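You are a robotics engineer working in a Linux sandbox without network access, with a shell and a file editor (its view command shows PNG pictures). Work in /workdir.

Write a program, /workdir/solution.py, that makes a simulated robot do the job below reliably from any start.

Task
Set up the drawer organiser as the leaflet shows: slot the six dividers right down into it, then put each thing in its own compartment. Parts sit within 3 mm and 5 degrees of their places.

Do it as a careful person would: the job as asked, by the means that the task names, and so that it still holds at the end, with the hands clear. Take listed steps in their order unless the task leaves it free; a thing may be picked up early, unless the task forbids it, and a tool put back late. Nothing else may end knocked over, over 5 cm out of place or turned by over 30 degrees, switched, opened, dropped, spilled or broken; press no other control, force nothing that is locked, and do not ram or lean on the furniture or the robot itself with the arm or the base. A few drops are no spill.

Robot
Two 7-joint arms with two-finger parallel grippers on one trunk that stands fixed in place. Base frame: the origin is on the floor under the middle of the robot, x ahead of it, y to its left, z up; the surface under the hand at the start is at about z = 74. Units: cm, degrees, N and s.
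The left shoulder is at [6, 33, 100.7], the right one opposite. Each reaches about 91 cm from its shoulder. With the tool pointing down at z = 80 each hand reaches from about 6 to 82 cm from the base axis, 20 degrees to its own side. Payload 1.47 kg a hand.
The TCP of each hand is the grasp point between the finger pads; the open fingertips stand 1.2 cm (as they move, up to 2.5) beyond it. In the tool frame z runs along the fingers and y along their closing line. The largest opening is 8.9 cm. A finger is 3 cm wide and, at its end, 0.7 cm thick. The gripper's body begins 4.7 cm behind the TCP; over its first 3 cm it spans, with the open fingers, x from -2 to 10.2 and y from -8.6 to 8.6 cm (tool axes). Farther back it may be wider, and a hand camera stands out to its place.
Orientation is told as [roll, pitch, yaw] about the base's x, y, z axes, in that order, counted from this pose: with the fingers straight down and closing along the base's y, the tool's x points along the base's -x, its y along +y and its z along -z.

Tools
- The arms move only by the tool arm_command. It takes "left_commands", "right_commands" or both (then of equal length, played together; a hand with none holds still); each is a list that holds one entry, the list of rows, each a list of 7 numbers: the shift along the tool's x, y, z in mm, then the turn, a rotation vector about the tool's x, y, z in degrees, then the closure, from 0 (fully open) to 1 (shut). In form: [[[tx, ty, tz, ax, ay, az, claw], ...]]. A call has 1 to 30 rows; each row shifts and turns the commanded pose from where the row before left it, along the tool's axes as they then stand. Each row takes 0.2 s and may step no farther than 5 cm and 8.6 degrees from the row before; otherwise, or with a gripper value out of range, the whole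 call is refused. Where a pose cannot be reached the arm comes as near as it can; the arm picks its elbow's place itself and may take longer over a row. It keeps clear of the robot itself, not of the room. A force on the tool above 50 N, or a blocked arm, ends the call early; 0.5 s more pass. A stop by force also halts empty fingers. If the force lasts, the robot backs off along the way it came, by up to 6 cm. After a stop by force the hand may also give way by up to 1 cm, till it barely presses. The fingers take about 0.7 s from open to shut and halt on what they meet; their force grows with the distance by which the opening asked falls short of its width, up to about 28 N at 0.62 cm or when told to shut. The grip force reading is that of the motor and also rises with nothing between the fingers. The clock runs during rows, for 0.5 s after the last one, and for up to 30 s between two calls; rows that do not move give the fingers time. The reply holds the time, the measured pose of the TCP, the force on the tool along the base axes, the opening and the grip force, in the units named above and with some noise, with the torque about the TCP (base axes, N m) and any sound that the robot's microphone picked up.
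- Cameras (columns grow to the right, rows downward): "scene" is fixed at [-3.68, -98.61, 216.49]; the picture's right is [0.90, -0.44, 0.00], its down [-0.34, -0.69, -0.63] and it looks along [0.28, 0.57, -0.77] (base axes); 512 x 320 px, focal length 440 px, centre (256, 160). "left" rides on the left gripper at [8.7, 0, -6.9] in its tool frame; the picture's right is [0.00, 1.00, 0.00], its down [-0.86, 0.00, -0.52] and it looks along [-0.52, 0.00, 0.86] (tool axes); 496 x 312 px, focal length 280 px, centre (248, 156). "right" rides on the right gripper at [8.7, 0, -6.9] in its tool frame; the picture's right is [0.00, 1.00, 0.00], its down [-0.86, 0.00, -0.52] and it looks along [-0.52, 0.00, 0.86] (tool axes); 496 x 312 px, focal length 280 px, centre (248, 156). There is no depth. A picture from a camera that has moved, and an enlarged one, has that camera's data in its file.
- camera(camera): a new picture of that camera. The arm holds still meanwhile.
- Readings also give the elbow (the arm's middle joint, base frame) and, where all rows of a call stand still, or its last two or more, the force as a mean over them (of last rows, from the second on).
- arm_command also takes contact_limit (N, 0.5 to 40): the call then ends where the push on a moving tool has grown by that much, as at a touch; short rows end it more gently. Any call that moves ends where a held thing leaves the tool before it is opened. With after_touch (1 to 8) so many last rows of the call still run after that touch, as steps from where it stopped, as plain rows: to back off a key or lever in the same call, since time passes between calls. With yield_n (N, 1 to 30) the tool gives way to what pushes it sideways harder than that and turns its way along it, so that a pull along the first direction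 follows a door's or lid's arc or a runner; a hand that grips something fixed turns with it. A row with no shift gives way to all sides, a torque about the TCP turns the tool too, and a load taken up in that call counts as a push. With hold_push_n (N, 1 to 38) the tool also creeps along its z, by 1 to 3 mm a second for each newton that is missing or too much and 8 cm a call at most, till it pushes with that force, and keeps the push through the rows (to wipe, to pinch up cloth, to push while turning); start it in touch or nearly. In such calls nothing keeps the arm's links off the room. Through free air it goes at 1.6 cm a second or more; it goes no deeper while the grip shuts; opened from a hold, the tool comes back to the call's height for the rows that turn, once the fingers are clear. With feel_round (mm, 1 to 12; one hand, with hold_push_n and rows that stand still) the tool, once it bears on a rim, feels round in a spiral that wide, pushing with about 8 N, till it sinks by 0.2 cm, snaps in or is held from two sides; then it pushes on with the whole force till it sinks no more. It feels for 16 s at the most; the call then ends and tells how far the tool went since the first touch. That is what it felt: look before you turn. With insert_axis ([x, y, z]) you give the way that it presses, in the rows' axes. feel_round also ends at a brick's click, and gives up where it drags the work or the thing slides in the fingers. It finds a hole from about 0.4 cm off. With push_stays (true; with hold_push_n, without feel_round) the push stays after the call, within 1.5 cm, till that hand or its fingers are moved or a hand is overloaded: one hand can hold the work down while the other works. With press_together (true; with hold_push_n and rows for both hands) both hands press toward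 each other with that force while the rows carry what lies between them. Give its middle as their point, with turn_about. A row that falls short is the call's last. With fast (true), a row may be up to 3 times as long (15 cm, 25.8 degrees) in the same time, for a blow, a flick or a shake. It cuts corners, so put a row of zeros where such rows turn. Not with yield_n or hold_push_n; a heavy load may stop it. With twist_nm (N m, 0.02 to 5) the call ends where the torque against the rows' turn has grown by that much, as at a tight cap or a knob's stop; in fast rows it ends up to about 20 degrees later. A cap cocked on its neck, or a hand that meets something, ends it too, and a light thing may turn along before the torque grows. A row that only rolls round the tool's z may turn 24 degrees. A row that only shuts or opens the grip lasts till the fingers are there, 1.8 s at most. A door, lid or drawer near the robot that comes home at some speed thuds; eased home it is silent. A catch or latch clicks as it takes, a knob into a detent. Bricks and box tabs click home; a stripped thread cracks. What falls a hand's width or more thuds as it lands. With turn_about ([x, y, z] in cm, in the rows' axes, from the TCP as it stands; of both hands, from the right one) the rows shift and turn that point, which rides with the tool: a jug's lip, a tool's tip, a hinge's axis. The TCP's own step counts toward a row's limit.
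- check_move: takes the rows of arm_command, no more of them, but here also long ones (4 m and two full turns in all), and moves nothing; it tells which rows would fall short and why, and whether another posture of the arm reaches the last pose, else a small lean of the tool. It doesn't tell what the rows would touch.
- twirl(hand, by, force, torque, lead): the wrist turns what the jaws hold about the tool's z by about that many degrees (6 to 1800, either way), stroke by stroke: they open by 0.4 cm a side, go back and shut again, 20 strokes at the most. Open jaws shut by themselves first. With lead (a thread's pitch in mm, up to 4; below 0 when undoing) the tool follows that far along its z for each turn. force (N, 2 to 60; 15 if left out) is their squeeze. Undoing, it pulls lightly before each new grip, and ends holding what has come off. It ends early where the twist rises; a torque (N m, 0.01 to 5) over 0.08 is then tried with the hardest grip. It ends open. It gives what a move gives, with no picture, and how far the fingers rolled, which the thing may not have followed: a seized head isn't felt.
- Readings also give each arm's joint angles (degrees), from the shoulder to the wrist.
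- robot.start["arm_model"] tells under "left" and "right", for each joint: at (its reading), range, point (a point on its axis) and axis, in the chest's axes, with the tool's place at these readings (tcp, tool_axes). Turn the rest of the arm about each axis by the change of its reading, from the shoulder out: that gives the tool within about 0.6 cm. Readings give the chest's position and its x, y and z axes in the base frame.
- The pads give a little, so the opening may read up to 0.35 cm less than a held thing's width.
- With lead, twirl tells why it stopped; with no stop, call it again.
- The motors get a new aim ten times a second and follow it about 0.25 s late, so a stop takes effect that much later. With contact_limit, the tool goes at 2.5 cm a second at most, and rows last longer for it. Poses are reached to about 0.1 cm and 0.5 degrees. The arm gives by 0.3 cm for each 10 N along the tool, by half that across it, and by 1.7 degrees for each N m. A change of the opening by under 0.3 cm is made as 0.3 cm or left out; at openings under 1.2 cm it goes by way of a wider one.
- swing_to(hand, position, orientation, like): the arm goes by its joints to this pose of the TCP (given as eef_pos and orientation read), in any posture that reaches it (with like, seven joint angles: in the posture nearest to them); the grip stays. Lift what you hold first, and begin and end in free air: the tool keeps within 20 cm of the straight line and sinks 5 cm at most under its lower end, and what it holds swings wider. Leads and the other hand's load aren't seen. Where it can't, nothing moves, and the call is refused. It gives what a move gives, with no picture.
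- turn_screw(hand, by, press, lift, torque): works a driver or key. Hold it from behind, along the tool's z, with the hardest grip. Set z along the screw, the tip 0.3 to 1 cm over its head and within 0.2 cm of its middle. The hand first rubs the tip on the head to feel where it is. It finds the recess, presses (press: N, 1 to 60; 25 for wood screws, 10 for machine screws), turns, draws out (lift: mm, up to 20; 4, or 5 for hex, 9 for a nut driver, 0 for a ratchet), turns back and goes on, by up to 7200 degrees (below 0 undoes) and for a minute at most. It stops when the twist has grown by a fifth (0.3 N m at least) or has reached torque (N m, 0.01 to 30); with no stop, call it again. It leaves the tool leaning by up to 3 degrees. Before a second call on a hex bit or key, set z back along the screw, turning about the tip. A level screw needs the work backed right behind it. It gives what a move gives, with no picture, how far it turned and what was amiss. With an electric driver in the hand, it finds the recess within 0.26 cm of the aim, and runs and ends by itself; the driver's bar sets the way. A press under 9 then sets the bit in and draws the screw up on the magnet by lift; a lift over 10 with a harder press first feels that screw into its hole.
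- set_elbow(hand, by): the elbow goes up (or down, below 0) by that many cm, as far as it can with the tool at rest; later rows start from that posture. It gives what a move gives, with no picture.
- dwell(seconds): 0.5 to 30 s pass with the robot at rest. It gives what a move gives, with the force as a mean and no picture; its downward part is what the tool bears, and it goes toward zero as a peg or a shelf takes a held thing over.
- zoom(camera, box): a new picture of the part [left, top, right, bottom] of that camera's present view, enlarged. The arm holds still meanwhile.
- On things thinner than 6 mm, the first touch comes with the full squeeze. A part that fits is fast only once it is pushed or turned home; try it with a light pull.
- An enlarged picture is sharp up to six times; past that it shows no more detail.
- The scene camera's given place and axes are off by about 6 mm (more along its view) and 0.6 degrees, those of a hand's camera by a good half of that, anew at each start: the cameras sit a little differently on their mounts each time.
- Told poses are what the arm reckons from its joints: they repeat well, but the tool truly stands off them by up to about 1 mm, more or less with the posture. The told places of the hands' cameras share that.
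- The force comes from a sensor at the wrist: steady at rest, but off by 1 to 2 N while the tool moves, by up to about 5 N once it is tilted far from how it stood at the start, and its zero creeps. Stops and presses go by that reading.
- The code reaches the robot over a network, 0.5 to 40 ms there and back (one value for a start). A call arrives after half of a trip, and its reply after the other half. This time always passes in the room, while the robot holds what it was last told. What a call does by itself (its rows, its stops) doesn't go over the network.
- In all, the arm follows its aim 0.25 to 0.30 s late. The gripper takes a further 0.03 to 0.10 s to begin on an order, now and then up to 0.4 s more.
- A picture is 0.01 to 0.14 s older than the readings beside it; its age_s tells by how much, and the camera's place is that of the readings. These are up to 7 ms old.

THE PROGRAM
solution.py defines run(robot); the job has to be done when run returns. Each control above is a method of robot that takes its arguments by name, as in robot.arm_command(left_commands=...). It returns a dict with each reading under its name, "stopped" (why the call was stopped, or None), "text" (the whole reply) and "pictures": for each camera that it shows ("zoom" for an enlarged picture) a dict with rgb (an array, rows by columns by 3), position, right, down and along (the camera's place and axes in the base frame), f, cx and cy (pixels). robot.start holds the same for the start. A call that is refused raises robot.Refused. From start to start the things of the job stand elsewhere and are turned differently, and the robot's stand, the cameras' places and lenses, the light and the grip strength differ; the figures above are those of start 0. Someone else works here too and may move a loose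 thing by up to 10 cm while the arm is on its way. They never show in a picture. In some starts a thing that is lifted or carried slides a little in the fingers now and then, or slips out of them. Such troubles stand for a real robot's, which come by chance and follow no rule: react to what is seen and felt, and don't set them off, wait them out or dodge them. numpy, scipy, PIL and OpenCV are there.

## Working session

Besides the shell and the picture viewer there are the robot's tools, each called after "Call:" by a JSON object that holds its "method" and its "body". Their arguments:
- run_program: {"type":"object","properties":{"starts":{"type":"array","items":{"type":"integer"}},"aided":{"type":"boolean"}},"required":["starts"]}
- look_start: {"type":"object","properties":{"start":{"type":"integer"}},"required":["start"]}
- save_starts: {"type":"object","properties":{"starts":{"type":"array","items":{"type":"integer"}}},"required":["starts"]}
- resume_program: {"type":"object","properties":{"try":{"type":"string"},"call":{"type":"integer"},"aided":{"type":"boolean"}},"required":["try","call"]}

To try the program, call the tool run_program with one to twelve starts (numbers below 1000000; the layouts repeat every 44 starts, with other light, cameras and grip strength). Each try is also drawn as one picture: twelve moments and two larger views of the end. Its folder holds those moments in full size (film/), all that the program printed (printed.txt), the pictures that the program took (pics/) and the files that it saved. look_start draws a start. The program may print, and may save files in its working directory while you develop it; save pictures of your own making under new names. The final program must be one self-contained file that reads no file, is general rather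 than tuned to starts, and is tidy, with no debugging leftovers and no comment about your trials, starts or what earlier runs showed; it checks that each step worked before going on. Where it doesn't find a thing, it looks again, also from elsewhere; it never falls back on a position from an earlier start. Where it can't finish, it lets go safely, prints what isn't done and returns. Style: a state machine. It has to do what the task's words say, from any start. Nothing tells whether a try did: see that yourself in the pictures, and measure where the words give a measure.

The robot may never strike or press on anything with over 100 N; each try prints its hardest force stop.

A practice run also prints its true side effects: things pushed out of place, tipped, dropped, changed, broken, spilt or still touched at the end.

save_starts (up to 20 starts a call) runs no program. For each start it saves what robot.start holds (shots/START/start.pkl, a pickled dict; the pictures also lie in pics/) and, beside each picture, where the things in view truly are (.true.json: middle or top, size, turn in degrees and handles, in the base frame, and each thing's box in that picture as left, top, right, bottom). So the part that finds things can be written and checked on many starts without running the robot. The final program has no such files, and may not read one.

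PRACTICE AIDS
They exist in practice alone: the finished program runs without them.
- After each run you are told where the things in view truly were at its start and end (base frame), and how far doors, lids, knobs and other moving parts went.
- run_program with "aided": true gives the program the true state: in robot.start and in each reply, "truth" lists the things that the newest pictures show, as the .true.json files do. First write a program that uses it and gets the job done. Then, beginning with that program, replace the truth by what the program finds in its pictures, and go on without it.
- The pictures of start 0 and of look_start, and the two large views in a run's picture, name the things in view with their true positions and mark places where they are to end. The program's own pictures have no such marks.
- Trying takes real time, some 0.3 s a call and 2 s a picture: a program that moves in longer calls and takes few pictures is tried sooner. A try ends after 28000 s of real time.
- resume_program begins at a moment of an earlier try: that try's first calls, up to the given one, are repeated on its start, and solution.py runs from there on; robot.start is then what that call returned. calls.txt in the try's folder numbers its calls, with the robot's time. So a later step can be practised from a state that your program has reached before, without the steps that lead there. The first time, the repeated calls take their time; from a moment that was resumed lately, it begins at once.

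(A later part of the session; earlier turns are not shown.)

View /workdir/pics/leaflet.png

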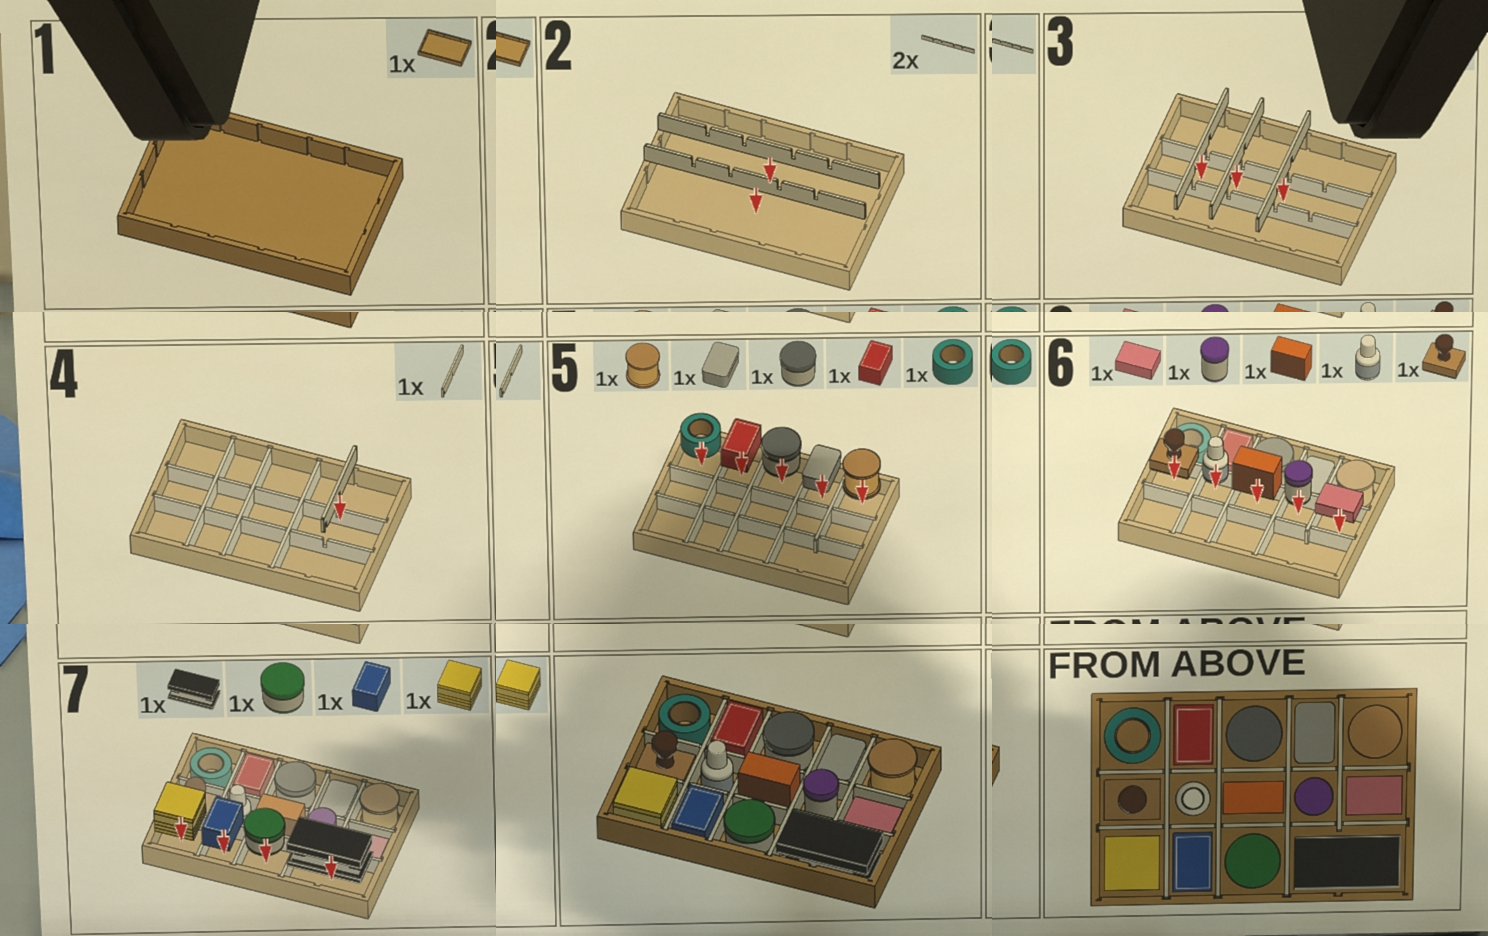

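```bash
cd /workdir && cat lib.py && ls runs runs/009_start0 && sed -n 1,400p runs/009_start8/log.txt | cut -c1-220 | tail -120
```

```text
import glob,pickle,numpy as np,cv2,time,sys
src=''.join(open(f).read() for f in sorted(glob.glob('/workdir/src/*.py')))
open('/workdir/_all.py','w').write(src+open('/workdir/dev_tail.py').read())
import _all as S
from _all import *
from ov import tile
np.set_printoptions(precision=2,suppress=True,linewidth=190)
def draw(view,bodies,scale=2,col=(0,255,0),im=None,others=None,gamma=1):
    if im is None: im=cv2.resize((view.rgb**gamma*255).astype(np.uint8),None,fx=scale,fy=scale,interpolation=cv2.INTER_CUBIC)
    for solids,frame in bodies:
        P,N=outline(view,solids,frame,view.covers if others is None else others)
        for u in view.project(put(frame,P)):
            cv2.circle(im,tuple(np.round(((u+.5)*scale-.5)*16).astype(int).tolist()),10,col,-1,cv2.LINE_AA,4)
    return im
def crop(im,view,P,r,scale=2):
    u=np.round(view.project(np.array(P,float))*scale).astype(int); im=np.pad(im,((r*3,r*3),(r*3,r*3),(0,0))); u=np.clip(u,-r,[im.shape[1]-5*r,im.shape[0]-5*r])+3*r
    return im[u[1]-r:u[1]+r,u[0]-r:u[0]+r]
def V(r,err=np.zeros(6)): return View(r,r['tcp'],r['width'],err)
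def truth_of(R): return {t['name']:t for r in R for t in r['truth']}
def tframe(t): return pose((*t['centre'][:2],t['foot_top_z'][0]),t['yaw']+(90 if t['size'][1]>t['size'][0] else 0))
runs:
002_start1
003_start17
004_start17
005_start17
006_start1
007_start1
008_start0
008_start11
008_start12
008_start13
008_start2
008_start3
008_start6
008_start8
009_start0
009_start12
009_start8

runs/009_start0:
calls.txt
film
film.png
log.txt
pics
printed.txt
rec.pkl
solution.py
c276 f82 search correction fluid bottle 0.36 fit(<73.02 5.37 74.40|0.0 0.0 0.00> s0.76 n155)
c276 f83 search rubber band tub 0.61 fit(<56.23 -12.32 74.40|0.0 0.0 0.00> s0.84 n401)
c276 f84 search stamp tin 0.58 fit(<71.40 12.90 74.40|0.0 0.0 167.75> s0.74 n295)
c276 f85 search hole punch 0.29 fit(<65.24 -11.69 74.40|0.0 0.0 -0.05> s0.51 n613)
c276 f85 == DECIDE stamp tin 482.20
c276 f85 plan left  1.73 3.70 4.50 [71.40 12.90 78.41 167.75 0.00 0.00] [60.85 7.64 78.41 178.56 0.00 0.00]
c276 f85 == PICK stamp tin 482.20
c277 f85 right at [32.04 -45.90 103.91 -90.10 0.10 0.00] [-60 -42 24 137 16 82 -134] elbow [0 -17 125]
c279 f85 left at [71.29 12.60 86.15 167.80 0.10 0.20] [-137 -61 126 57 46 79 -13] elbow [29 17 111]
c280 f86 above fit(<71.32 12.85 74.40|0.0 0.0 167.54> s0.75 n168) [-0.08 -0.06 0.00] 
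c282 f86    settle [0.14 0.21 -0.14 -0.26 -0.00 -0.20]
c283 f86    settle [-0.00 0.05 -0.04 0.24 -0.20 0.30]
c284 f88 around fit(<71.44 12.89 74.40|0.0 0.0 168.45> s0.56 n242) [0.12 0.05 0.00] both fit(<71.43 12.84 74.38|0.0 0.0 167.61> s0.56 n409)
c285 f88 gripped 3.72 3.70 21.30 [0.30 0.70 0.90]
c286 f88 lifted 3.72 [0.50 0.30 -0.10] [-0.06 0.10 -0.01]
c286 f88 == PLACE stamp tin 511.90
c287 f88 left at [60.73 7.33 86.12 178.60 0.00 0.00] [-112 -48 120 88 44 68 -1] elbow [19 12 118]
c288 f90 in hand <-0.03 0.00 4.07|-179.8 0.3 179.76> -> <-0.48 0.01 4.48|-179.4 4.2 179.77> 0.82 157  grid <-0.27 -0.14 0.00|0.0 0.0 0.25> 0.71 520
c288 f90    release 1.10
c291 f92 in hand <-0.48 0.01 4.48|-179.4 4.2 179.77> -> <-0.36 -0.00 4.38|-179.5 3.5 179.77> 0.84 126  grid <-0.05 -0.17 0.00|0.0 0.0 0.34> 0.63 302
c291 f92    release 1.20
c292 f92    settle [0.06 0.00 0.02 0.29 -0.01 -0.01]
c295 f92 == CHECK stamp tin 528.40
c297 f93 checked <-0.39 -0.18 0.00|0.0 0.0 0.66> 0.93 65 
c297 f93 == CHOOSE stamp tin 529.90
c297 f93 == FIND washi tape roll 529.90
c297 f93 == DECIDE washi tape roll 529.90
c297 f93 plan right BAY 0.16 5.20 7.00 [65.83 -22.64 78.82 -150.00 0.00 0.00] [48.77 4.67 78.82 -166.44 0.00 0.00]
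c297 f93 == PICK washi tape roll 529.90
c298 f93 left at [31.80 45.75 104.17 90.00 -0.10 0.10] [-46 -39 14 137 9 81 -126] elbow [-3 21 126]
c300 f93 right at [65.92 -22.52 86.03 -150.30 0.10 -0.10] [-129 -47 123 87 42 67 -44] elbow [24 -17 118]
c301 f94 above fit(<65.76 -22.64 74.40|0.0 0.0 0.00> s0.81 n215) [-0.07 0.00 0.00] 
c303 f94    settle [-0.07 -0.12 -0.05 0.30 -0.10 0.10]
c304 f94    settle [0.01 0.00 -0.03 -0.20 -0.10 0.10]
c305 f96 around fit(<65.74 -22.65 74.40|0.0 0.0 0.00> s0.74 n311) [-0.02 -0.01 0.00] both fit(<65.79 -22.61 74.48|0.0 0.0 0.00> s0.83 n529)
c306 f96 gripped 5.21 5.20 21.60 [-0.10 0.00 0.40]
c307 f96 lifted 5.21 [-0.10 0.00 -0.20] [0.01 -0.01 -0.01]
c307 f96 == PLACE washi tape roll 552.30
c308 f96 right at [48.81 4.82 86.47 -166.40 -0.20 -0.30] [-89 -43 117 98 42 65 1] elbow [10 -11 120]
c309 f98 in hand <0.00 0.00 4.45|179.8 0.0 30.20> -> <0.02 0.01 4.38|179.8 -0.1 30.20> 0.79 269  grid <-0.20 -0.11 0.00|0.0 0.0 0.34> 0.70 304
c309 f98    release 0.10
c312 f100 in hand <0.02 0.01 4.38|179.8 -0.1 30.20> -> <0.04 0.01 4.35|179.7 -0.1 30.20> 0.79 239  grid <-0.26 -0.13 0.00|0.0 0.0 0.41> 0.74 338
c312 f100    release 0.10
c313 f100    settle [0.00 -0.00 -0.11 0.12 -0.19 0.08]
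c314 f100    settle [0.00 0.01 -0.11 0.12 0.01 -0.02]
c315 f100    settle [-0.01 -0.00 -0.11 0.02 0.11 -0.12]
c316 f100    settle [-0.02 0.01 -0.11 -0.38 0.01 -0.02]
c320 f100 == CHECK washi tape roll 576.00
c322 f101 checked <-0.04 -0.09 0.00|0.0 0.0 0.00> 0.62 201 
c322 f101 == CHOOSE washi tape roll 577.50
c322 f101 == FIND washi tape roll 577.50
c322 f101 == DECIDE washi tape roll 577.50
c322 f101 plan left  1.32 5.20 6.00 [48.73 4.58 78.82 178.56 0.00 0.00] [61.27 24.34 78.82 178.56 0.00 0.00]
c322 f101 == PICK washi tape roll 577.50
c323 f101 right at [32.05 -46.06 103.43 -89.90 0.00 -0.30] [-35 -37 6 138 4 79 -121] elbow [-4 -24 127]
c323 f101 TROUBLE the right hand did not get to its place
c323 f101 == RECOVER washi tape roll 588.90
c327 f101 == CHOOSE washi tape roll 593.60
c327 f101 == FIND washi tape roll 593.60
c327 f101 == DECIDE washi tape roll 593.60
c327 f101 plan left  1.32 5.20 6.00 [48.73 4.58 78.82 178.56 0.00 0.00] [61.27 24.34 78.82 178.56 0.00 0.00]
c327 f101 == PICK washi tape roll 593.60
c329 f101 left at [48.59 4.33 86.09 178.70 -0.10 0.00] [-81 -47 101 111 51 67 -1] elbow [7 10 119]
c330 f102 above fit(<48.58 4.57 74.40|0.0 0.0 -1.44> s0.71 n195) [-0.15 -0.02 0.00] 
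c332 f102    settle [0.13 0.22 -0.12 -0.14 0.20 0.00]
c333 f102    settle [0.01 0.04 -0.02 -0.14 0.20 0.00]
c334 f104 around fit(<48.52 4.58 74.40|0.0 0.0 -1.44> s0.62 n270) [-0.06 0.02 0.00] both fit(<48.75 4.60 74.56|0.0 0.0 -1.44> s0.86 n469)
c335 f104 gripped 5.04 5.20 19.10 [-0.10 0.90 0.90]
c336 f104 lifted 5.04 [0.00 1.00 0.20] [-0.14 0.04 -0.01]
c336 f104 == PLACE washi tape roll 616.50
c337 f104 left at [61.00 24.15 86.55 178.70 -0.20 0.00] [-115 -49 107 100 50 69 -23] elbow [20 14 118]
c338 f106 in hand <0.02 0.00 4.45|-180.0 0.2 0.14> -> <0.07 0.01 4.38|-179.9 -1.0 0.14> 0.74 254  grid <-0.17 -0.14 0.00|0.0 0.0 0.13> 0.65 486
c338 f106    release 1.30
c341 f108 in hand <0.07 0.01 4.38|-179.9 -1.0 0.14> -> <0.16 -0.01 4.31|-179.5 -0.5 0.14> 0.73 243  grid <0.05 -0.20 0.00|0.0 0.0 0.28> 0.69 310
c341 f108    release 1.40
c342 f108    settle [0.02 0.00 -0.04 0.07 -0.10 -0.06]
c345 f108 == CHECK washi tape roll 633.90
c347 f109 checked <-0.02 -0.14 0.00|0.0 0.0 0.00> 0.74 187 
c347 f109 == CHOOSE washi tape roll 635.50
c347 f109 == FIND drawing pin box 635.50
c347 f109 == DECIDE drawing pin box 635.50
c347 f109 plan left  0.53 3.60 5.40 [73.06 26.34 79.42 183.94 0.00 0.00] [61.13 18.79 79.42 178.56 0.00 0.00]
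c347 f109 == PICK drawing pin box 635.50
c349 f109 left at [72.77 26.17 86.16 184.10 0.20 0.10] [-142 -63 117 63 53 80 -12] elbow [30 20 111]
c350 f110 above fit(<72.94 26.37 74.40|0.0 0.0 3.95> s0.80 n391) [-0.13 0.03 0.00] 
c352 f110    settle [0.27 0.12 -0.15 -0.15 0.00 -0.10]
c353 f110    settle [-0.02 0.05 -0.06 -0.15 0.00 -0.10]
c354 f112 around fit(<72.91 26.35 74.40|0.0 0.0 4.04> s0.88 n503) [-0.02 -0.03 0.00] both fit(<72.86 26.34 74.33|0.0 0.0 4.07> s0.86 n889)
c355 f112 gripped 3.59 3.60 22.80 [0.10 0.70 0.70]
c356 f112 lifted 3.59 [0.20 0.90 0.20] [-0.13 0.04 0.00]
c356 f112 == PLACE drawing pin box 648.90
c357 f112 left at [60.84 18.61 87.19 178.80 -0.10 0.10] [-111 -50 108 97 50 71 -17] elbow [19 12 118]
c358 f114 in hand <-0.01 0.00 5.08|-179.9 -0.0 0.15> -> <-0.15 -0.01 5.20|-179.9 -0.2 0.15> 0.88 408  grid <-0.19 -0.13 0.00|0.0 0.0 0.22> 0.68 514
c358 f114    release 0.30
c361 f116 in hand <-0.15 -0.01 5.20|-179.9 -0.2 0.15> -> <-0.12 -0.01 5.18|-179.8 -0.1 0.15> 0.87 368  grid <-0.13 -0.19 0.00|0.0 0.0 0.24> 0.66 439
c361 f116    release 0.30
c362 f116    settle [0.00 0.00 -0.01 -0.09 0.24 0.08]
c365 f116 == CHECK drawing pin box 665.70
c367 f117 checked <0.10 -0.01 0.00|0.0 0.0 0.40> 0.86 341 
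c367 f117 == CHOOSE drawing pin box 667.30
c367 f117 == FIND twine spool 667.30
c367 f117 == DECIDE twine spool 667.30
c367 f117 plan right  0.21 5.00 6.80 [46.50 -12.34 79.96 -150.00 0.00 0.00] [60.71 2.09 79.96 -151.44 0.00 0.00]
c367 f117 == PICK twine spool 667.30
c368 f117 left at [31.63 45.69 104.25 90.10 -0.20 0.10] [-58 -42 22 137 14 83 -132] elbow [0 18 125]
c368 f117 TROUBLE the left hand did not get to its place
c368 f117 == RECOVER twine spool 674.50
c372 f117 == CHOOSE twine spool 679.10
c372 f117 == FIND twine spool 679.10
c372 f117 == DECIDE twine spool 679.10
c372 f117 plan right  0.21 5.00 6.80 [46.50 -12.34 79.96 -150.00 0.00 0.00] [60.71 2.09 79.96 -151.44 0.00 0.00]
c372 f117 == PICK twine spool 679.10
c374 f117 right at [46.53 -12.35 85.43 -149.80 -0.40 -0.30] [-36 15 64 128 -18 46 10] elbow [16 -35 128]
c374 f117 TROUBLE the right hand did not get to its place
c374 f117 == RECOVER twine spool 687.80
c378 f117 == CHOOSE twine spool 692.60
c378 f117 == FIND twine spool 692.60
c378 f117 == DECIDE twine spool 692.60
c378 f117 plan right  0.21 5.00 6.80 [46.50 -12.34 79.96 -150.00 0.00 0.00] [60.71 2.09 79.96 -151.44 0.00 0.00]
c378 f117 == PICK twine spool 692.60
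```

```bash
cd /workdir && grep -hE "watch|own box|6dof|seated|notch|== SLOT" runs/009_start12/log.txt runs/009_start0/log.txt | cut -c1-215 | head -70; grep -E "down" runs/009_start12/log.txt | cut -c1-150 | sed -n 1,30p
```

```text
c45 f19 == SLOT long divider 101.10
c48 f21 watch box fit(<54.38 -3.98 74.00|0.0 0.0 -83.12> s0.88 n121) <-0.11 0.08 0.00|0.0 0.0 -0.05> held <-0.01 0.00 3.45|179.8 0.2 0.22> -> <0.04 0.00 3.36|179.8 0.4 0.22> 0.79 305
c48 f22    6dof <-0.09 -0.04 3.39|179.9 0.5 0.38>
c49 f24    own box <0.00 -0.03 0.00|0.0 0.0 0.03> own held <0.04 0.01 3.36|179.8 0.3 0.03>
c72 f25 seated <0.00 0.00 0.20|0.0 0.1 0.00> 0.89 371 TRUE-[-0.10 0.08 0.10] yaw 0 tilt 0
c80 f28 == SLOT long divider 156.50
c83 f30 watch box fit(<54.35 -3.92 74.00|0.0 0.0 -83.13> s0.89 n106) <-0.17 0.05 0.00|0.0 0.0 -0.06> held <-0.05 0.00 3.40|-179.8 0.1 -0.18> -> <-0.22 0.00 3.33|-179.8 -0.1 -0.18> 0.84 274
c83 f31    6dof <-0.18 0.04 3.27|-179.7 -0.1 -0.17>
c84 f33    own box <0.00 -0.03 0.00|0.0 0.0 0.01> own held <-0.22 -0.01 3.33|-179.8 -0.2 0.03>
c98 f35 watch box fit(<54.35 -3.93 74.00|0.0 0.0 -83.09> s0.89 n104) <-0.15 0.06 0.00|0.0 0.0 -0.01> held <-0.22 0.00 3.33|-179.8 -0.1 -0.18> -> <-0.03 0.00 2.70|-179.8 3.3 -0.18> 0.64 257
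c98 f36    6dof <-0.01 0.06 2.65|-179.8 3.3 -0.31>
c99 f38    own box <0.00 -0.04 0.00|0.0 0.0 0.04> own held <-0.03 -0.04 2.70|-179.8 3.3 0.12>
c114 f40 watch box fit(<54.32 -3.53 74.00|0.0 0.0 -83.28> s0.90 n99) <-0.56 0.07 0.00|0.0 0.0 -0.21> held <-0.03 0.00 2.70|-179.8 3.3 -0.18> -> <0.08 -0.00 3.15|-179.8 8.6 -0.19> 0.78 263
c114 f41    6dof <0.09 0.02 3.13|-179.8 8.6 -0.23>
c115 f43    own box <-0.00 -0.01 0.00|0.0 0.0 -0.12> own held <0.08 -0.01 3.15|-179.9 8.6 0.03>
c131 f45 watch box fit(<54.33 -3.53 74.00|0.0 0.0 -83.29> s0.87 n98) <-0.55 0.08 0.00|0.0 0.0 -0.22> held <0.08 -0.00 3.15|-179.8 8.6 -0.19> -> <0.04 0.00 2.55|-179.8 12.4 -0.19> 0.60 177
c131 f46    6dof <-0.02 0.08 2.49|-179.9 12.5 -0.21>
c132 f48    own box <0.31 0.00 0.00|0.0 0.0 -0.16> own held <0.03 -0.05 2.55|-179.8 12.4 0.22>
c142 f50 watch box fit(<54.34 -3.54 74.00|0.0 0.0 -83.29> s0.89 n96) <-0.54 0.09 0.00|0.0 0.0 -0.22> held <0.04 0.00 2.55|-179.8 12.4 -0.19> -> <0.16 0.00 2.98|-179.9 18.3 -0.19> 0.74 145
c142 f51    6dof <0.16 0.02 2.96|-179.8 18.2 -0.29>
c143 f53    own box <-0.40 0.02 0.00|0.0 0.0 -0.15> own held <0.15 -0.01 2.98|-179.9 18.2 0.00>
c45 f19 == SLOT long divider 100.30
c48 f21 watch box fit(<45.91 4.93 74.00|0.0 0.0 -90.16> s0.88 n126) <0.01 -0.04 0.00|0.0 0.0 0.04> held <0.03 0.00 3.50|-180.0 -0.1 -0.09> -> <-0.08 0.00 3.72|180.0 0.2 -0.09> 0.80 304
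c48 f22    6dof <0.00 0.15 3.55|179.8 0.0 -0.21>
c49 f24    own box <0.00 -0.00 0.00|0.0 0.0 0.01> own held <-0.08 0.00 3.72|-180.0 0.2 0.01>
c72 f25 seated <0.00 0.00 -0.05|0.0 0.1 0.00> 0.87 361 TRUE-[-0.05 -0.04 0.10] yaw 0 tilt 0
c81 f28 == SLOT long divider 155.30
c84 f30 watch box fit(<45.91 4.91 74.00|0.0 0.0 -90.25> s0.88 n113) <0.03 -0.04 0.00|0.0 0.0 -0.05> held <-0.05 0.00 3.44|-179.8 0.0 -0.08> -> <-0.13 -0.00 3.54|-179.8 0.3 -0.08> 0.83 266
c84 f31    6dof <-0.06 0.09 3.40|-180.0 0.2 -0.10>
c85 f33    own box <-0.00 -0.02 0.00|0.0 0.0 -0.17> own held <-0.13 -0.01 3.54|-179.8 0.3 0.06>
c108 f34 seated <-0.00 0.00 0.05|-0.0 -0.0 0.00> 0.83 360 TRUE-[0.05 -0.05 0.10] yaw 0 tilt 0
c121 f37 == SLOT cross divider 215.80
c124 f39 watch box fit(<45.89 4.93 74.00|0.0 0.0 -90.23> s0.83 n118) <0.01 -0.06 0.00|0.0 0.0 -0.04> held <0.02 0.00 3.41|179.9 -0.0 -0.03> -> <-0.07 0.00 3.42|179.9 -0.2 -0.03> 0.81 270
c124 f40    6dof <-0.10 0.14 3.36|179.7 -0.1 -0.01>
c125 f42    own box <0.05 -0.06 0.00|0.0 0.0 0.02> own held <-0.08 0.00 3.42|179.8 -0.2 0.05>
c143 f43 seated <0.00 0.00 0.18|-0.0 -0.0 0.00> 0.82 207 TRUE-[0.02 0.01 0.10] yaw 0 tilt 0
c154 f46 == SLOT cross divider 265.90
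c157 f48 watch box fit(<45.92 4.92 74.00|0.0 0.0 -90.23> s0.81 n130) <0.03 -0.03 0.00|0.0 0.0 -0.04> held <0.01 0.00 3.46|179.6 -0.1 -0.17> -> <0.02 0.00 3.41|179.6 -0.2 -0.17> 0.76 282
c157 f49    6dof <-0.05 0.18 3.33|179.4 -0.2 -0.12>
c158 f51    own box <0.10 0.05 0.00|0.0 0.0 -0.11> own held <0.02 0.02 3.41|179.6 -0.2 0.02>
c181 f52 seated <-0.00 -0.00 0.18|0.0 0.0 0.00> 0.85 224 TRUE-[0.03 0.06 0.10] yaw 0 tilt 0
c190 f55 == SLOT cross divider 319.60
c193 f57 watch box fit(<45.97 5.11 74.00|0.0 0.0 -90.25> s0.81 n120) <-0.17 0.02 0.00|0.0 0.0 -0.05> held <-0.02 0.00 3.46|179.9 -0.1 0.12> -> <-0.17 0.00 3.41|179.9 -0.0 0.12> 0.83 279
c193 f58    6dof <-0.16 -0.06 3.45|179.8 -0.0 0.11>
c194 f60    own box <-0.11 0.07 0.00|0.0 0.0 -0.16> own held <-0.17 0.01 3.41|179.9 -0.0 -0.01>
c207 f62 watch box fit(<46.10 4.98 74.00|0.0 0.0 -90.31> s0.83 n120) <-0.04 0.15 0.00|0.0 0.0 -0.12> held <-0.17 0.00 3.41|179.9 -0.0 0.12> -> <-0.23 0.00 3.41|179.9 -0.9 0.12> 0.83 265
c207 f63    6dof <-0.23 -0.00 3.41|179.9 -0.9 0.08>
c208 f65    own box <0.06 0.16 0.00|0.0 0.0 -0.25> own held <-0.23 0.01 3.41|180.0 -0.8 -0.00>
c228 f66 seated <0.00 0.00 0.21|-0.0 -0.0 0.00> 0.93 240 TRUE-[0.06 0.06 0.10] yaw 0 tilt 0
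c231 f67 notch 20.76 0.30 fit(<49.53 27.52 74.60|0.0 0.0 0.00> s0.77 n428)
c241 f70 == SLOT short divider 406.40
c244 f72 watch box fit(<46.04 4.97 74.00|0.0 0.0 -90.24> s0.79 n127) <-0.03 0.09 0.00|0.0 0.0 -0.04> held <-1.94 0.00 3.53|179.7 -0.2 0.06> -> <-1.92 -0.00 3.48|179.7 -0.1 0.06> 0.81 222
c244 f73    6dof <-1.92 -0.02 3.49|180.0 -0.1 0.14>
c245 f75    own box <0.01 0.12 0.00|0.0 0.0 -0.16> own held <-1.92 0.02 3.47|179.7 -0.2 -0.04>
c268 f76 seated <0.00 -0.00 0.10|0.0 0.2 0.00> 0.92 192 TRUE-[-0.00 -0.08 0.10] yaw 0 tilt 0
c57 f24    down 3.20 [-0.03 -0.07 3.23 -0.24 -0.22 0.30] F [0.50 0.00 -0.40] M [0.00 0.08 0.01]
c58 f24    down 2.80 [-0.06 -0.03 2.82 -0.24 -0.12 0.30] F [1.00 -1.00 -0.20] M [-0.04 0.06 0.04]
c59 f24    down 2.40 [-0.03 -0.04 2.45 -0.24 -0.22 0.30] F [0.50 -0.30 -0.30] M [-0.01 0.07 0.02]
c60 f24    down 2.00 [-0.04 -0.03 2.05 -0.24 -0.22 0.30] F [0.50 0.00 -0.40] M [-0.02 0.08 0.00]
c61 f24    down 1.40 [0.00 -0.04 1.43 -0.24 -0.22 0.30] F [0.40 0.10 -0.20] M [-0.02 0.06 0.00]
c62 f24    down 1.00 [-0.01 -0.01 1.00 -0.24 -0.22 0.30] F [0.30 -0.10 -0.40] M [0.03 0.05 0.00]
c63 f24    down 0.60 [0.02 -0.04 0.69 -0.24 -0.12 0.30] F [0.40 0.00 -0.50] M [0.00 0.06 0.01]
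c64 f24    down 0.30 [0.01 -0.02 0.36 -0.24 -0.22 0.30] F [0.40 -0.10 -0.40] M [0.01 0.08 0.01]
c65 f24    down 0.10 [-0.02 -0.01 0.22 -0.24 0.08 0.20] F [1.00 -1.10 1.00] M [-0.12 0.04 0.03]
c66 f24    down 0 [0.00 -0.01 0.20 -0.24 0.18 0.30] F [-0.20 0.00 2.30] M [-0.15 0.05 0.02]
c67 f24    down -0.10 [0.01 -0.02 0.19 -0.24 0.18 0.30] F [-1.00 0.70 4.20] M [-0.17 0.10 0.02]
c68 f24    down -0.20 [0.02 -0.03 0.19 -0.24 0.18 0.30] F [-2.00 1.10 5.80] M [-0.11 0.08 0.02]
c90 f33    down 3.20 [-0.02 -0.04 3.24 -0.04 -0.01 -0.20] F [0.30 0.30 -0.20] M [-0.04 0.06 0.01]
c91 f33    down 2.80 [0.06 -0.08 3.02 -0.14 0.69 -0.10] F [0.30 0.70 3.00] M [-0.52 0.04 -0.02]
c92 f33    down 2.40 [0.09 -0.08 2.59 -0.14 0.69 -0.10] F [0.10 0.80 3.00] M [-0.49 0.03 -0.04]
c93 f33    down 2.00 [0.10 -0.08 2.24 -0.14 0.69 -0.10] F [0.10 1.00 3.10] M [-0.53 0.03 -0.03]
c94 f33    down 1.40 [0.09 -0.15 1.68 -0.04 0.59 -0.10] F [0.10 0.80 3.50] M [-0.51 0.01 0.00]
c95 f33    down 1.00 [0.16 -0.18 1.68 -0.14 0.59 -0.10] F [-1.70 2.40 10.00] M [-0.35 0.12 -0.03]
c96 f33    down 0.60 [0.16 -0.16 1.69 0.16 0.09 0.10] F [0.50 0.20 0.80] M [-0.20 0.05 0.02]
c107 f38    down 3.20 [-0.04 0.02 3.18 0.17 -0.06 0.20] F [0.20 0.10 -0.20] M [-0.04 0.04 0.01]
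c108 f38    down 2.80 [-0.01 0.00 2.91 0.27 0.84 0.10] F [0.20 0.90 3.00] M [-0.45 -0.01 0.02]
c109 f38    down 2.40 [-0.03 -0.02 2.58 0.27 0.84 0.10] F [0.10 0.70 3.10] M [-0.44 -0.02 0.01]
c110 f38    down 2.00 [0.03 -0.02 2.25 0.17 0.84 0.10] F [-0.40 0.90 4.50] M [-0.41 -0.02 -0.02]
c111 f38    down 1.40 [0.07 -0.07 2.24 0.17 0.64 -0.00] F [-2.60 3.00 14.20] M [-0.18 0.08 -0.04]
c112 f38    down 1.00 [0.07 -0.05 2.25 0.07 0.64 -0.00] F [-0.10 0.10 0.90] M [-0.03 0.02 -0.01]
c123 f43    down 3.20 [-0.03 -0.01 3.23 0.09 0.07 0.20] F [-0.40 0.30 0.90] M [-0.21 -0.06 0.00]
c124 f43    down 2.80 [0.02 -0.07 2.97 0.09 0.57 -0.10] F [-0.30 0.50 2.80] M [-0.46 -0.04 -0.02]
c125 f43    down 2.40 [0.02 -0.05 2.52 0.09 0.57 -0.10] F [-0.40 0.20 3.10] M [-0.43 -0.06 -0.02]
c126 f43    down 2.00 [0.03 -0.06 2.13 0.19 0.57 -0.10] F [-0.30 0.30 2.90] M [-0.42 -0.06 -0.01]
c127 f43    down 1.40 [0.06 -0.10 1.71 0.09 0.47 -0.20] F [-1.20 0.90 5.60] M [-0.29 -0.03 0.00]
```

```bash
cd /workdir && cat mont.py | head -20; python - <<'E'
import cv2,numpy as np
ims=[cv2.imread(f'shots/{s}/pics/000_scene.png') for s in (0,3,5,9,12,16)]
import glob
print(glob.glob('shots/0/pics/*'))
cv2.imwrite('pics/v.png',np.vstack([np.hstack(ims[:3]),np.hstack(ims[3:])]))
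E
```

```text
import sys
from PIL import Image, ImageDraw
def mont(files,cols,out='/workdir/pics/v.png',scale=1.0):
    ims=[Image.open(f).convert('RGB') for f in files]
    w=max(i.width for i in ims);h=max(i.height for i in ims)
    W=Image.new('RGB',(w*cols,h*((len(ims)+cols-1)//cols)))
    for k,i in enumerate(ims):
        ImageDraw.Draw(i).text((2,2),files[k].split('/')[-1][:-4],fill=(255,0,255))
        W.paste(i,(w*(k%cols),h*(k//cols)))
    if scale!=1: W=W.resize((int(W.width*scale),int(W.height*scale)),Image.LANCZOS)
    W.save(out)
if __name__=='__main__':
    mont([f if f.endswith('.png') else f+'.png' for f in sys.argv[3:]],int(sys.argv[1]),scale=float(sys.argv[2]))
['shots/0/pics/000_scene.png', 'shots/0/pics/000_left.json', 'shots/0/pics/000_left.png', 'shots/0/pics/000_scene.json', 'shots/0/pics/000_scene.true.json', 'shots/0/pics/000_right.true.json', 'shots/0/pics/000_right.png', 'shots/0/pics/000_left.true.json', 'shots/0/pics/000_right.json']
```

View /workdir/pics/v.png

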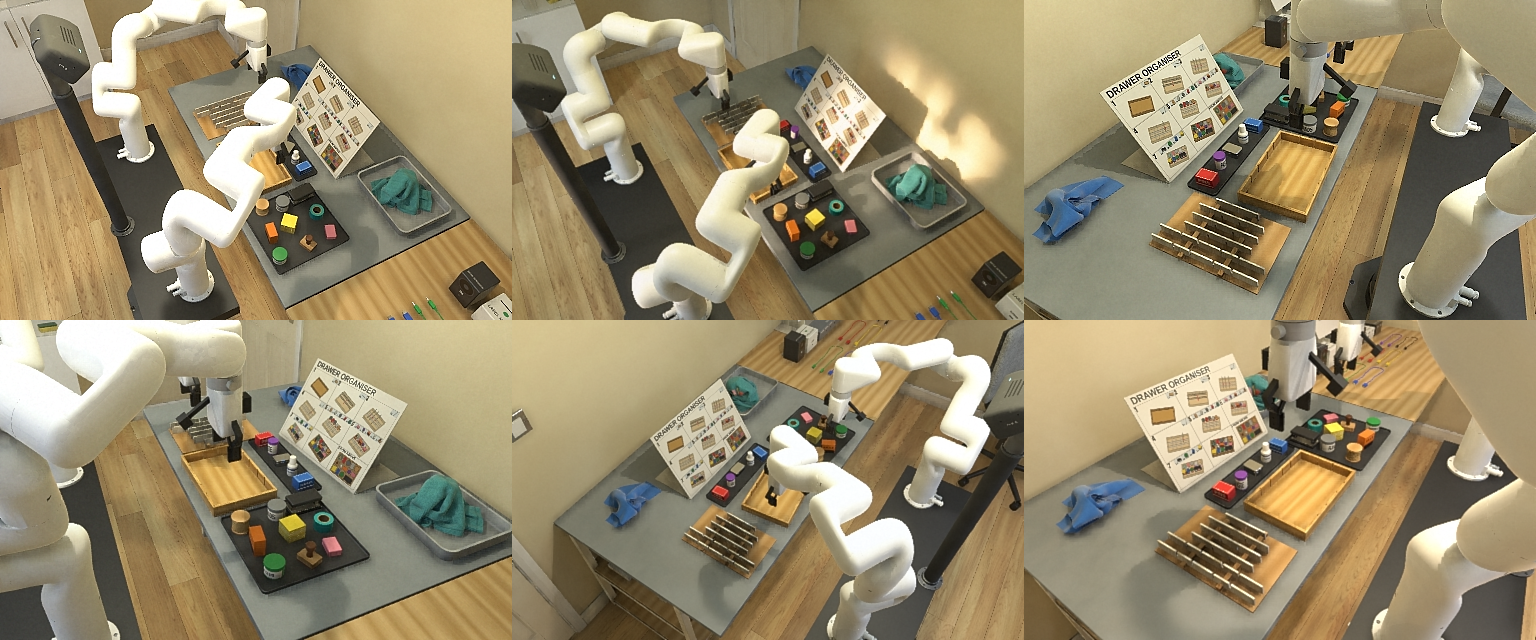

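```bash
cd /workdir && python - <<'E'
import json,glob,numpy as np
seen={}
for s in range(20):
    T={}
    for f in glob.glob(f'shots/{s}/pics/*.true.json'):
        d=json.load(open(f))
        for t in (d if isinstance(d,list) else d.get('things',d)): T[t['name']]=t
    o=[t for n,t in T.items() if 'organiser' in n]
    for n,t in T.items(): seen.setdefault(n,[]).append((s,t,o[0] if o else None))
for n,v in seen.items():
    rel=np.array([np.r_[np.subtract(t['centre'],o['centre']),t['yaw']] for s,t,o in v if o])
    if len(rel): print(n,len(v),v[0][1]['size'],rel.min(0).round(1),rel.max(0).round(1))
print(v[0][1])
E
cat runs/009_start8/printed.txt | head; cat runs/009_start8/calls.txt | head -5
```

```text
drawer organiser 20 [30.0, 20.0, 3.6] [  0.   0.   0. -94.] [ 0.  0.  0. 89.]
long divider 20 [28.9, 0.4, 2.8] [ 2.5 30.9  0.2 -2. ] [ 7.8 36.3  0.2  2. ]
cross divider 20 [18.9, 0.4, 2.8] [ 2.9 21.3  0.2 -2. ] [ 7.5 26.7  0.2  2. ]
short divider 20 [12.8, 0.4, 2.8] [ 3.1 18.1  0.2 -2. ] [ 7.5 23.5  0.2  2. ]
memo cube 20 [5.1, 5.1, 4.2] [  -2.9  -36.2    0.7 -176. ] [  8.3 -30.1   0.7 154. ]
staple box 20 [3.6, 5.6, 3.4] [ 17.1 -16.1   0.3 -87. ] [ 21.4 -10.7   0.3  78. ]
paper clip tub 19 [5.2, 5.2, 4.0] [  -9.9  -45.5    0.6 -132. ] [ -2.7 -38.4   0.6 -12. ]
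hole punch 20 [9.8, 5.0, 4.4] [  9.9 -25.6   0.8  -5. ] [ 16.2 -21.5   0.8   2. ]
address stamp 20 [5.2, 3.8, 5.8] [   1.3  -44.8    1.5 -159. ] [  8.5 -32.1   1.5 114. ]
correction fluid bottle 20 [3.2, 3.2, 6.6] [  16.5   -9.1    1.9 -162. ] [21.4 -5.   1.9 51. ]
battery carton 20 [5.6, 3.0, 5.2] [  -9.8  -35.4    1.2 -135. ] [ -2.4 -29.8   1.2 169. ]
paste pot 20 [3.6, 3.6, 5.2] [  16.4    4.9    1.2 -164. ] [23.6 10.3  1.2 44. ]
block rubber 20 [5.2, 3.6, 2.0] [   7.6  -45.5   -0.4 -115. ] [ 17.2 -39.4  -0.4 168. ]
washi tape roll 1 [5.2, 5.2, 3.0] [ 1.24e+01 -3.54e+01  1.00e-01 -1.17e+02] [ 1.24e+01 -3.54e+01  1.00e-01 -1.17e+02]
{'name': 'washi tape roll', 'centre': [52.4, -21.4, 75.9], 'size': [5.2, 5.2, 3.0], 'yaw': -117.0, 'tilt': 0, 'foot_top_z': [74.4, 77.4]}
pick: the right hand did not get to its place
pick: the left hand did not get to its place
pick: the right hand did not get to its place
pick: the right hand did not get to its place
pick: the right hand did not get to its place
pick: the right hand did not get to its place
pick: the right hand did not get to its place
pick: the right hand did not get to its place
pick: the left hand did not get to its place
place: the right hand was stopped on its way
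1 4.0 s arm_command
2 8.0 s arm_command
3 9.1 s arm_command
4 13.1 s arm_command
5 13.1 s camera
```

```bash
cd /workdir && python - <<'E'
import json,glob,numpy as np
np.set_printoptions(precision=1,suppress=True)
D={5:[((78,93),(144,181)),((175,36),(217,111))],16:[((90,84),(152,168)),((208,34),(243,106))],9:[((315,38),(275,110)),((408,84),(352,174))],0:[((386,128),(337,180))],3:[((376,123),(333,176))],12:[((137,112),(179,179)),((199,55),(224,113))]}
for s,cs in D.items():
    c=json.load(open(f'shots/{s}/pics/000_scene.json'))
    T=json.load(open(f'shots/{s}/pics/000_scene.true.json')); T=T if isinstance(T,list) else T['things']
    o=[t for t in T if 'organiser' in t['name']][0]
    P=np.array(c['position']); ray=lambda u:np.array(c['along'])+np.array(c['right'])*(u[0]-c['cx'])/c['f']+np.array(c['down'])*(u[1]-c['cy'])/c['f']
    for top,bot in cs:
        r=ray(bot); B=P+r*(74-P[2])/r[2]; r=ray(top); A=P+r*(B[1]-P[1])/r[1]
        print(s,'org',o['centre'],o['yaw'],'foot',B-[*o['centre'][:2],74],'top',A-[*o['centre'][:2],74], 'back things x',[round(t['centre'][0]-o['centre'][0],1) for t in T if t['name'] in('staple box','correction fluid bottle','paste pot')])
E
```

```text
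5 org [47.3, 13.1, 75.8] -88.0 foot [33.7 17.   0. ] top [47.4 17.  26.6] back things x [20.7, 20.7, 20.7]
5 org [47.3, 13.1, 75.8] -88.0 foot [ 32.6 -24.7   0. ] top [ 46.7 -24.7  26.6] back things x [20.7, 20.7, 20.7]
16 org [44.6, 7.8, 75.8] -91.0 foot [32.8 17.3  0. ] top [50.7 17.3 23.2] back things x [18.4, 18.4, 16.4]
16 org [44.6, 7.8, 75.8] -91.0 foot [ 29.7 -27.7   0. ] top [ 44.1 -27.7  25.1] back things x [18.4, 18.4, 16.4]
9 org [52.7, 10.6, 75.8] -89.0 foot [30.2 24.9  0. ] top [45.5 24.9 25.6] back things x [20.3, 20.3, 20.3]
9 org [52.7, 10.6, 75.8] -89.0 foot [ 33.3 -21.    0. ] top [ 48.  -21.   26.8] back things x [20.3, 20.3, 20.3]
0 org [45.9, 5.0, 75.8] -90.0 foot [ 26.9 -23.    0. ] top [ 45.  -23.   21.9] back things x [17.1, 16.5, 19.6]
3 org [52.8, 7.8, 75.8] -87.0 foot [ 29.5 -23.1   0. ] top [ 46.  -23.1  22.3] back things x [20.2, 20.2, 23.0]
12 org [54.3, -4.0, 75.8] -83.0 foot [30.2 20.6  0. ] top [44.5 20.6 30.1] back things x [17.3, 18.7, 18.7]
12 org [54.3, -4.0, 75.8] -83.0 foot [ 36.8 -20.3   0. ] top [ 47.7 -20.3  28. ] back things x [17.3, 18.7, 18.7]
```

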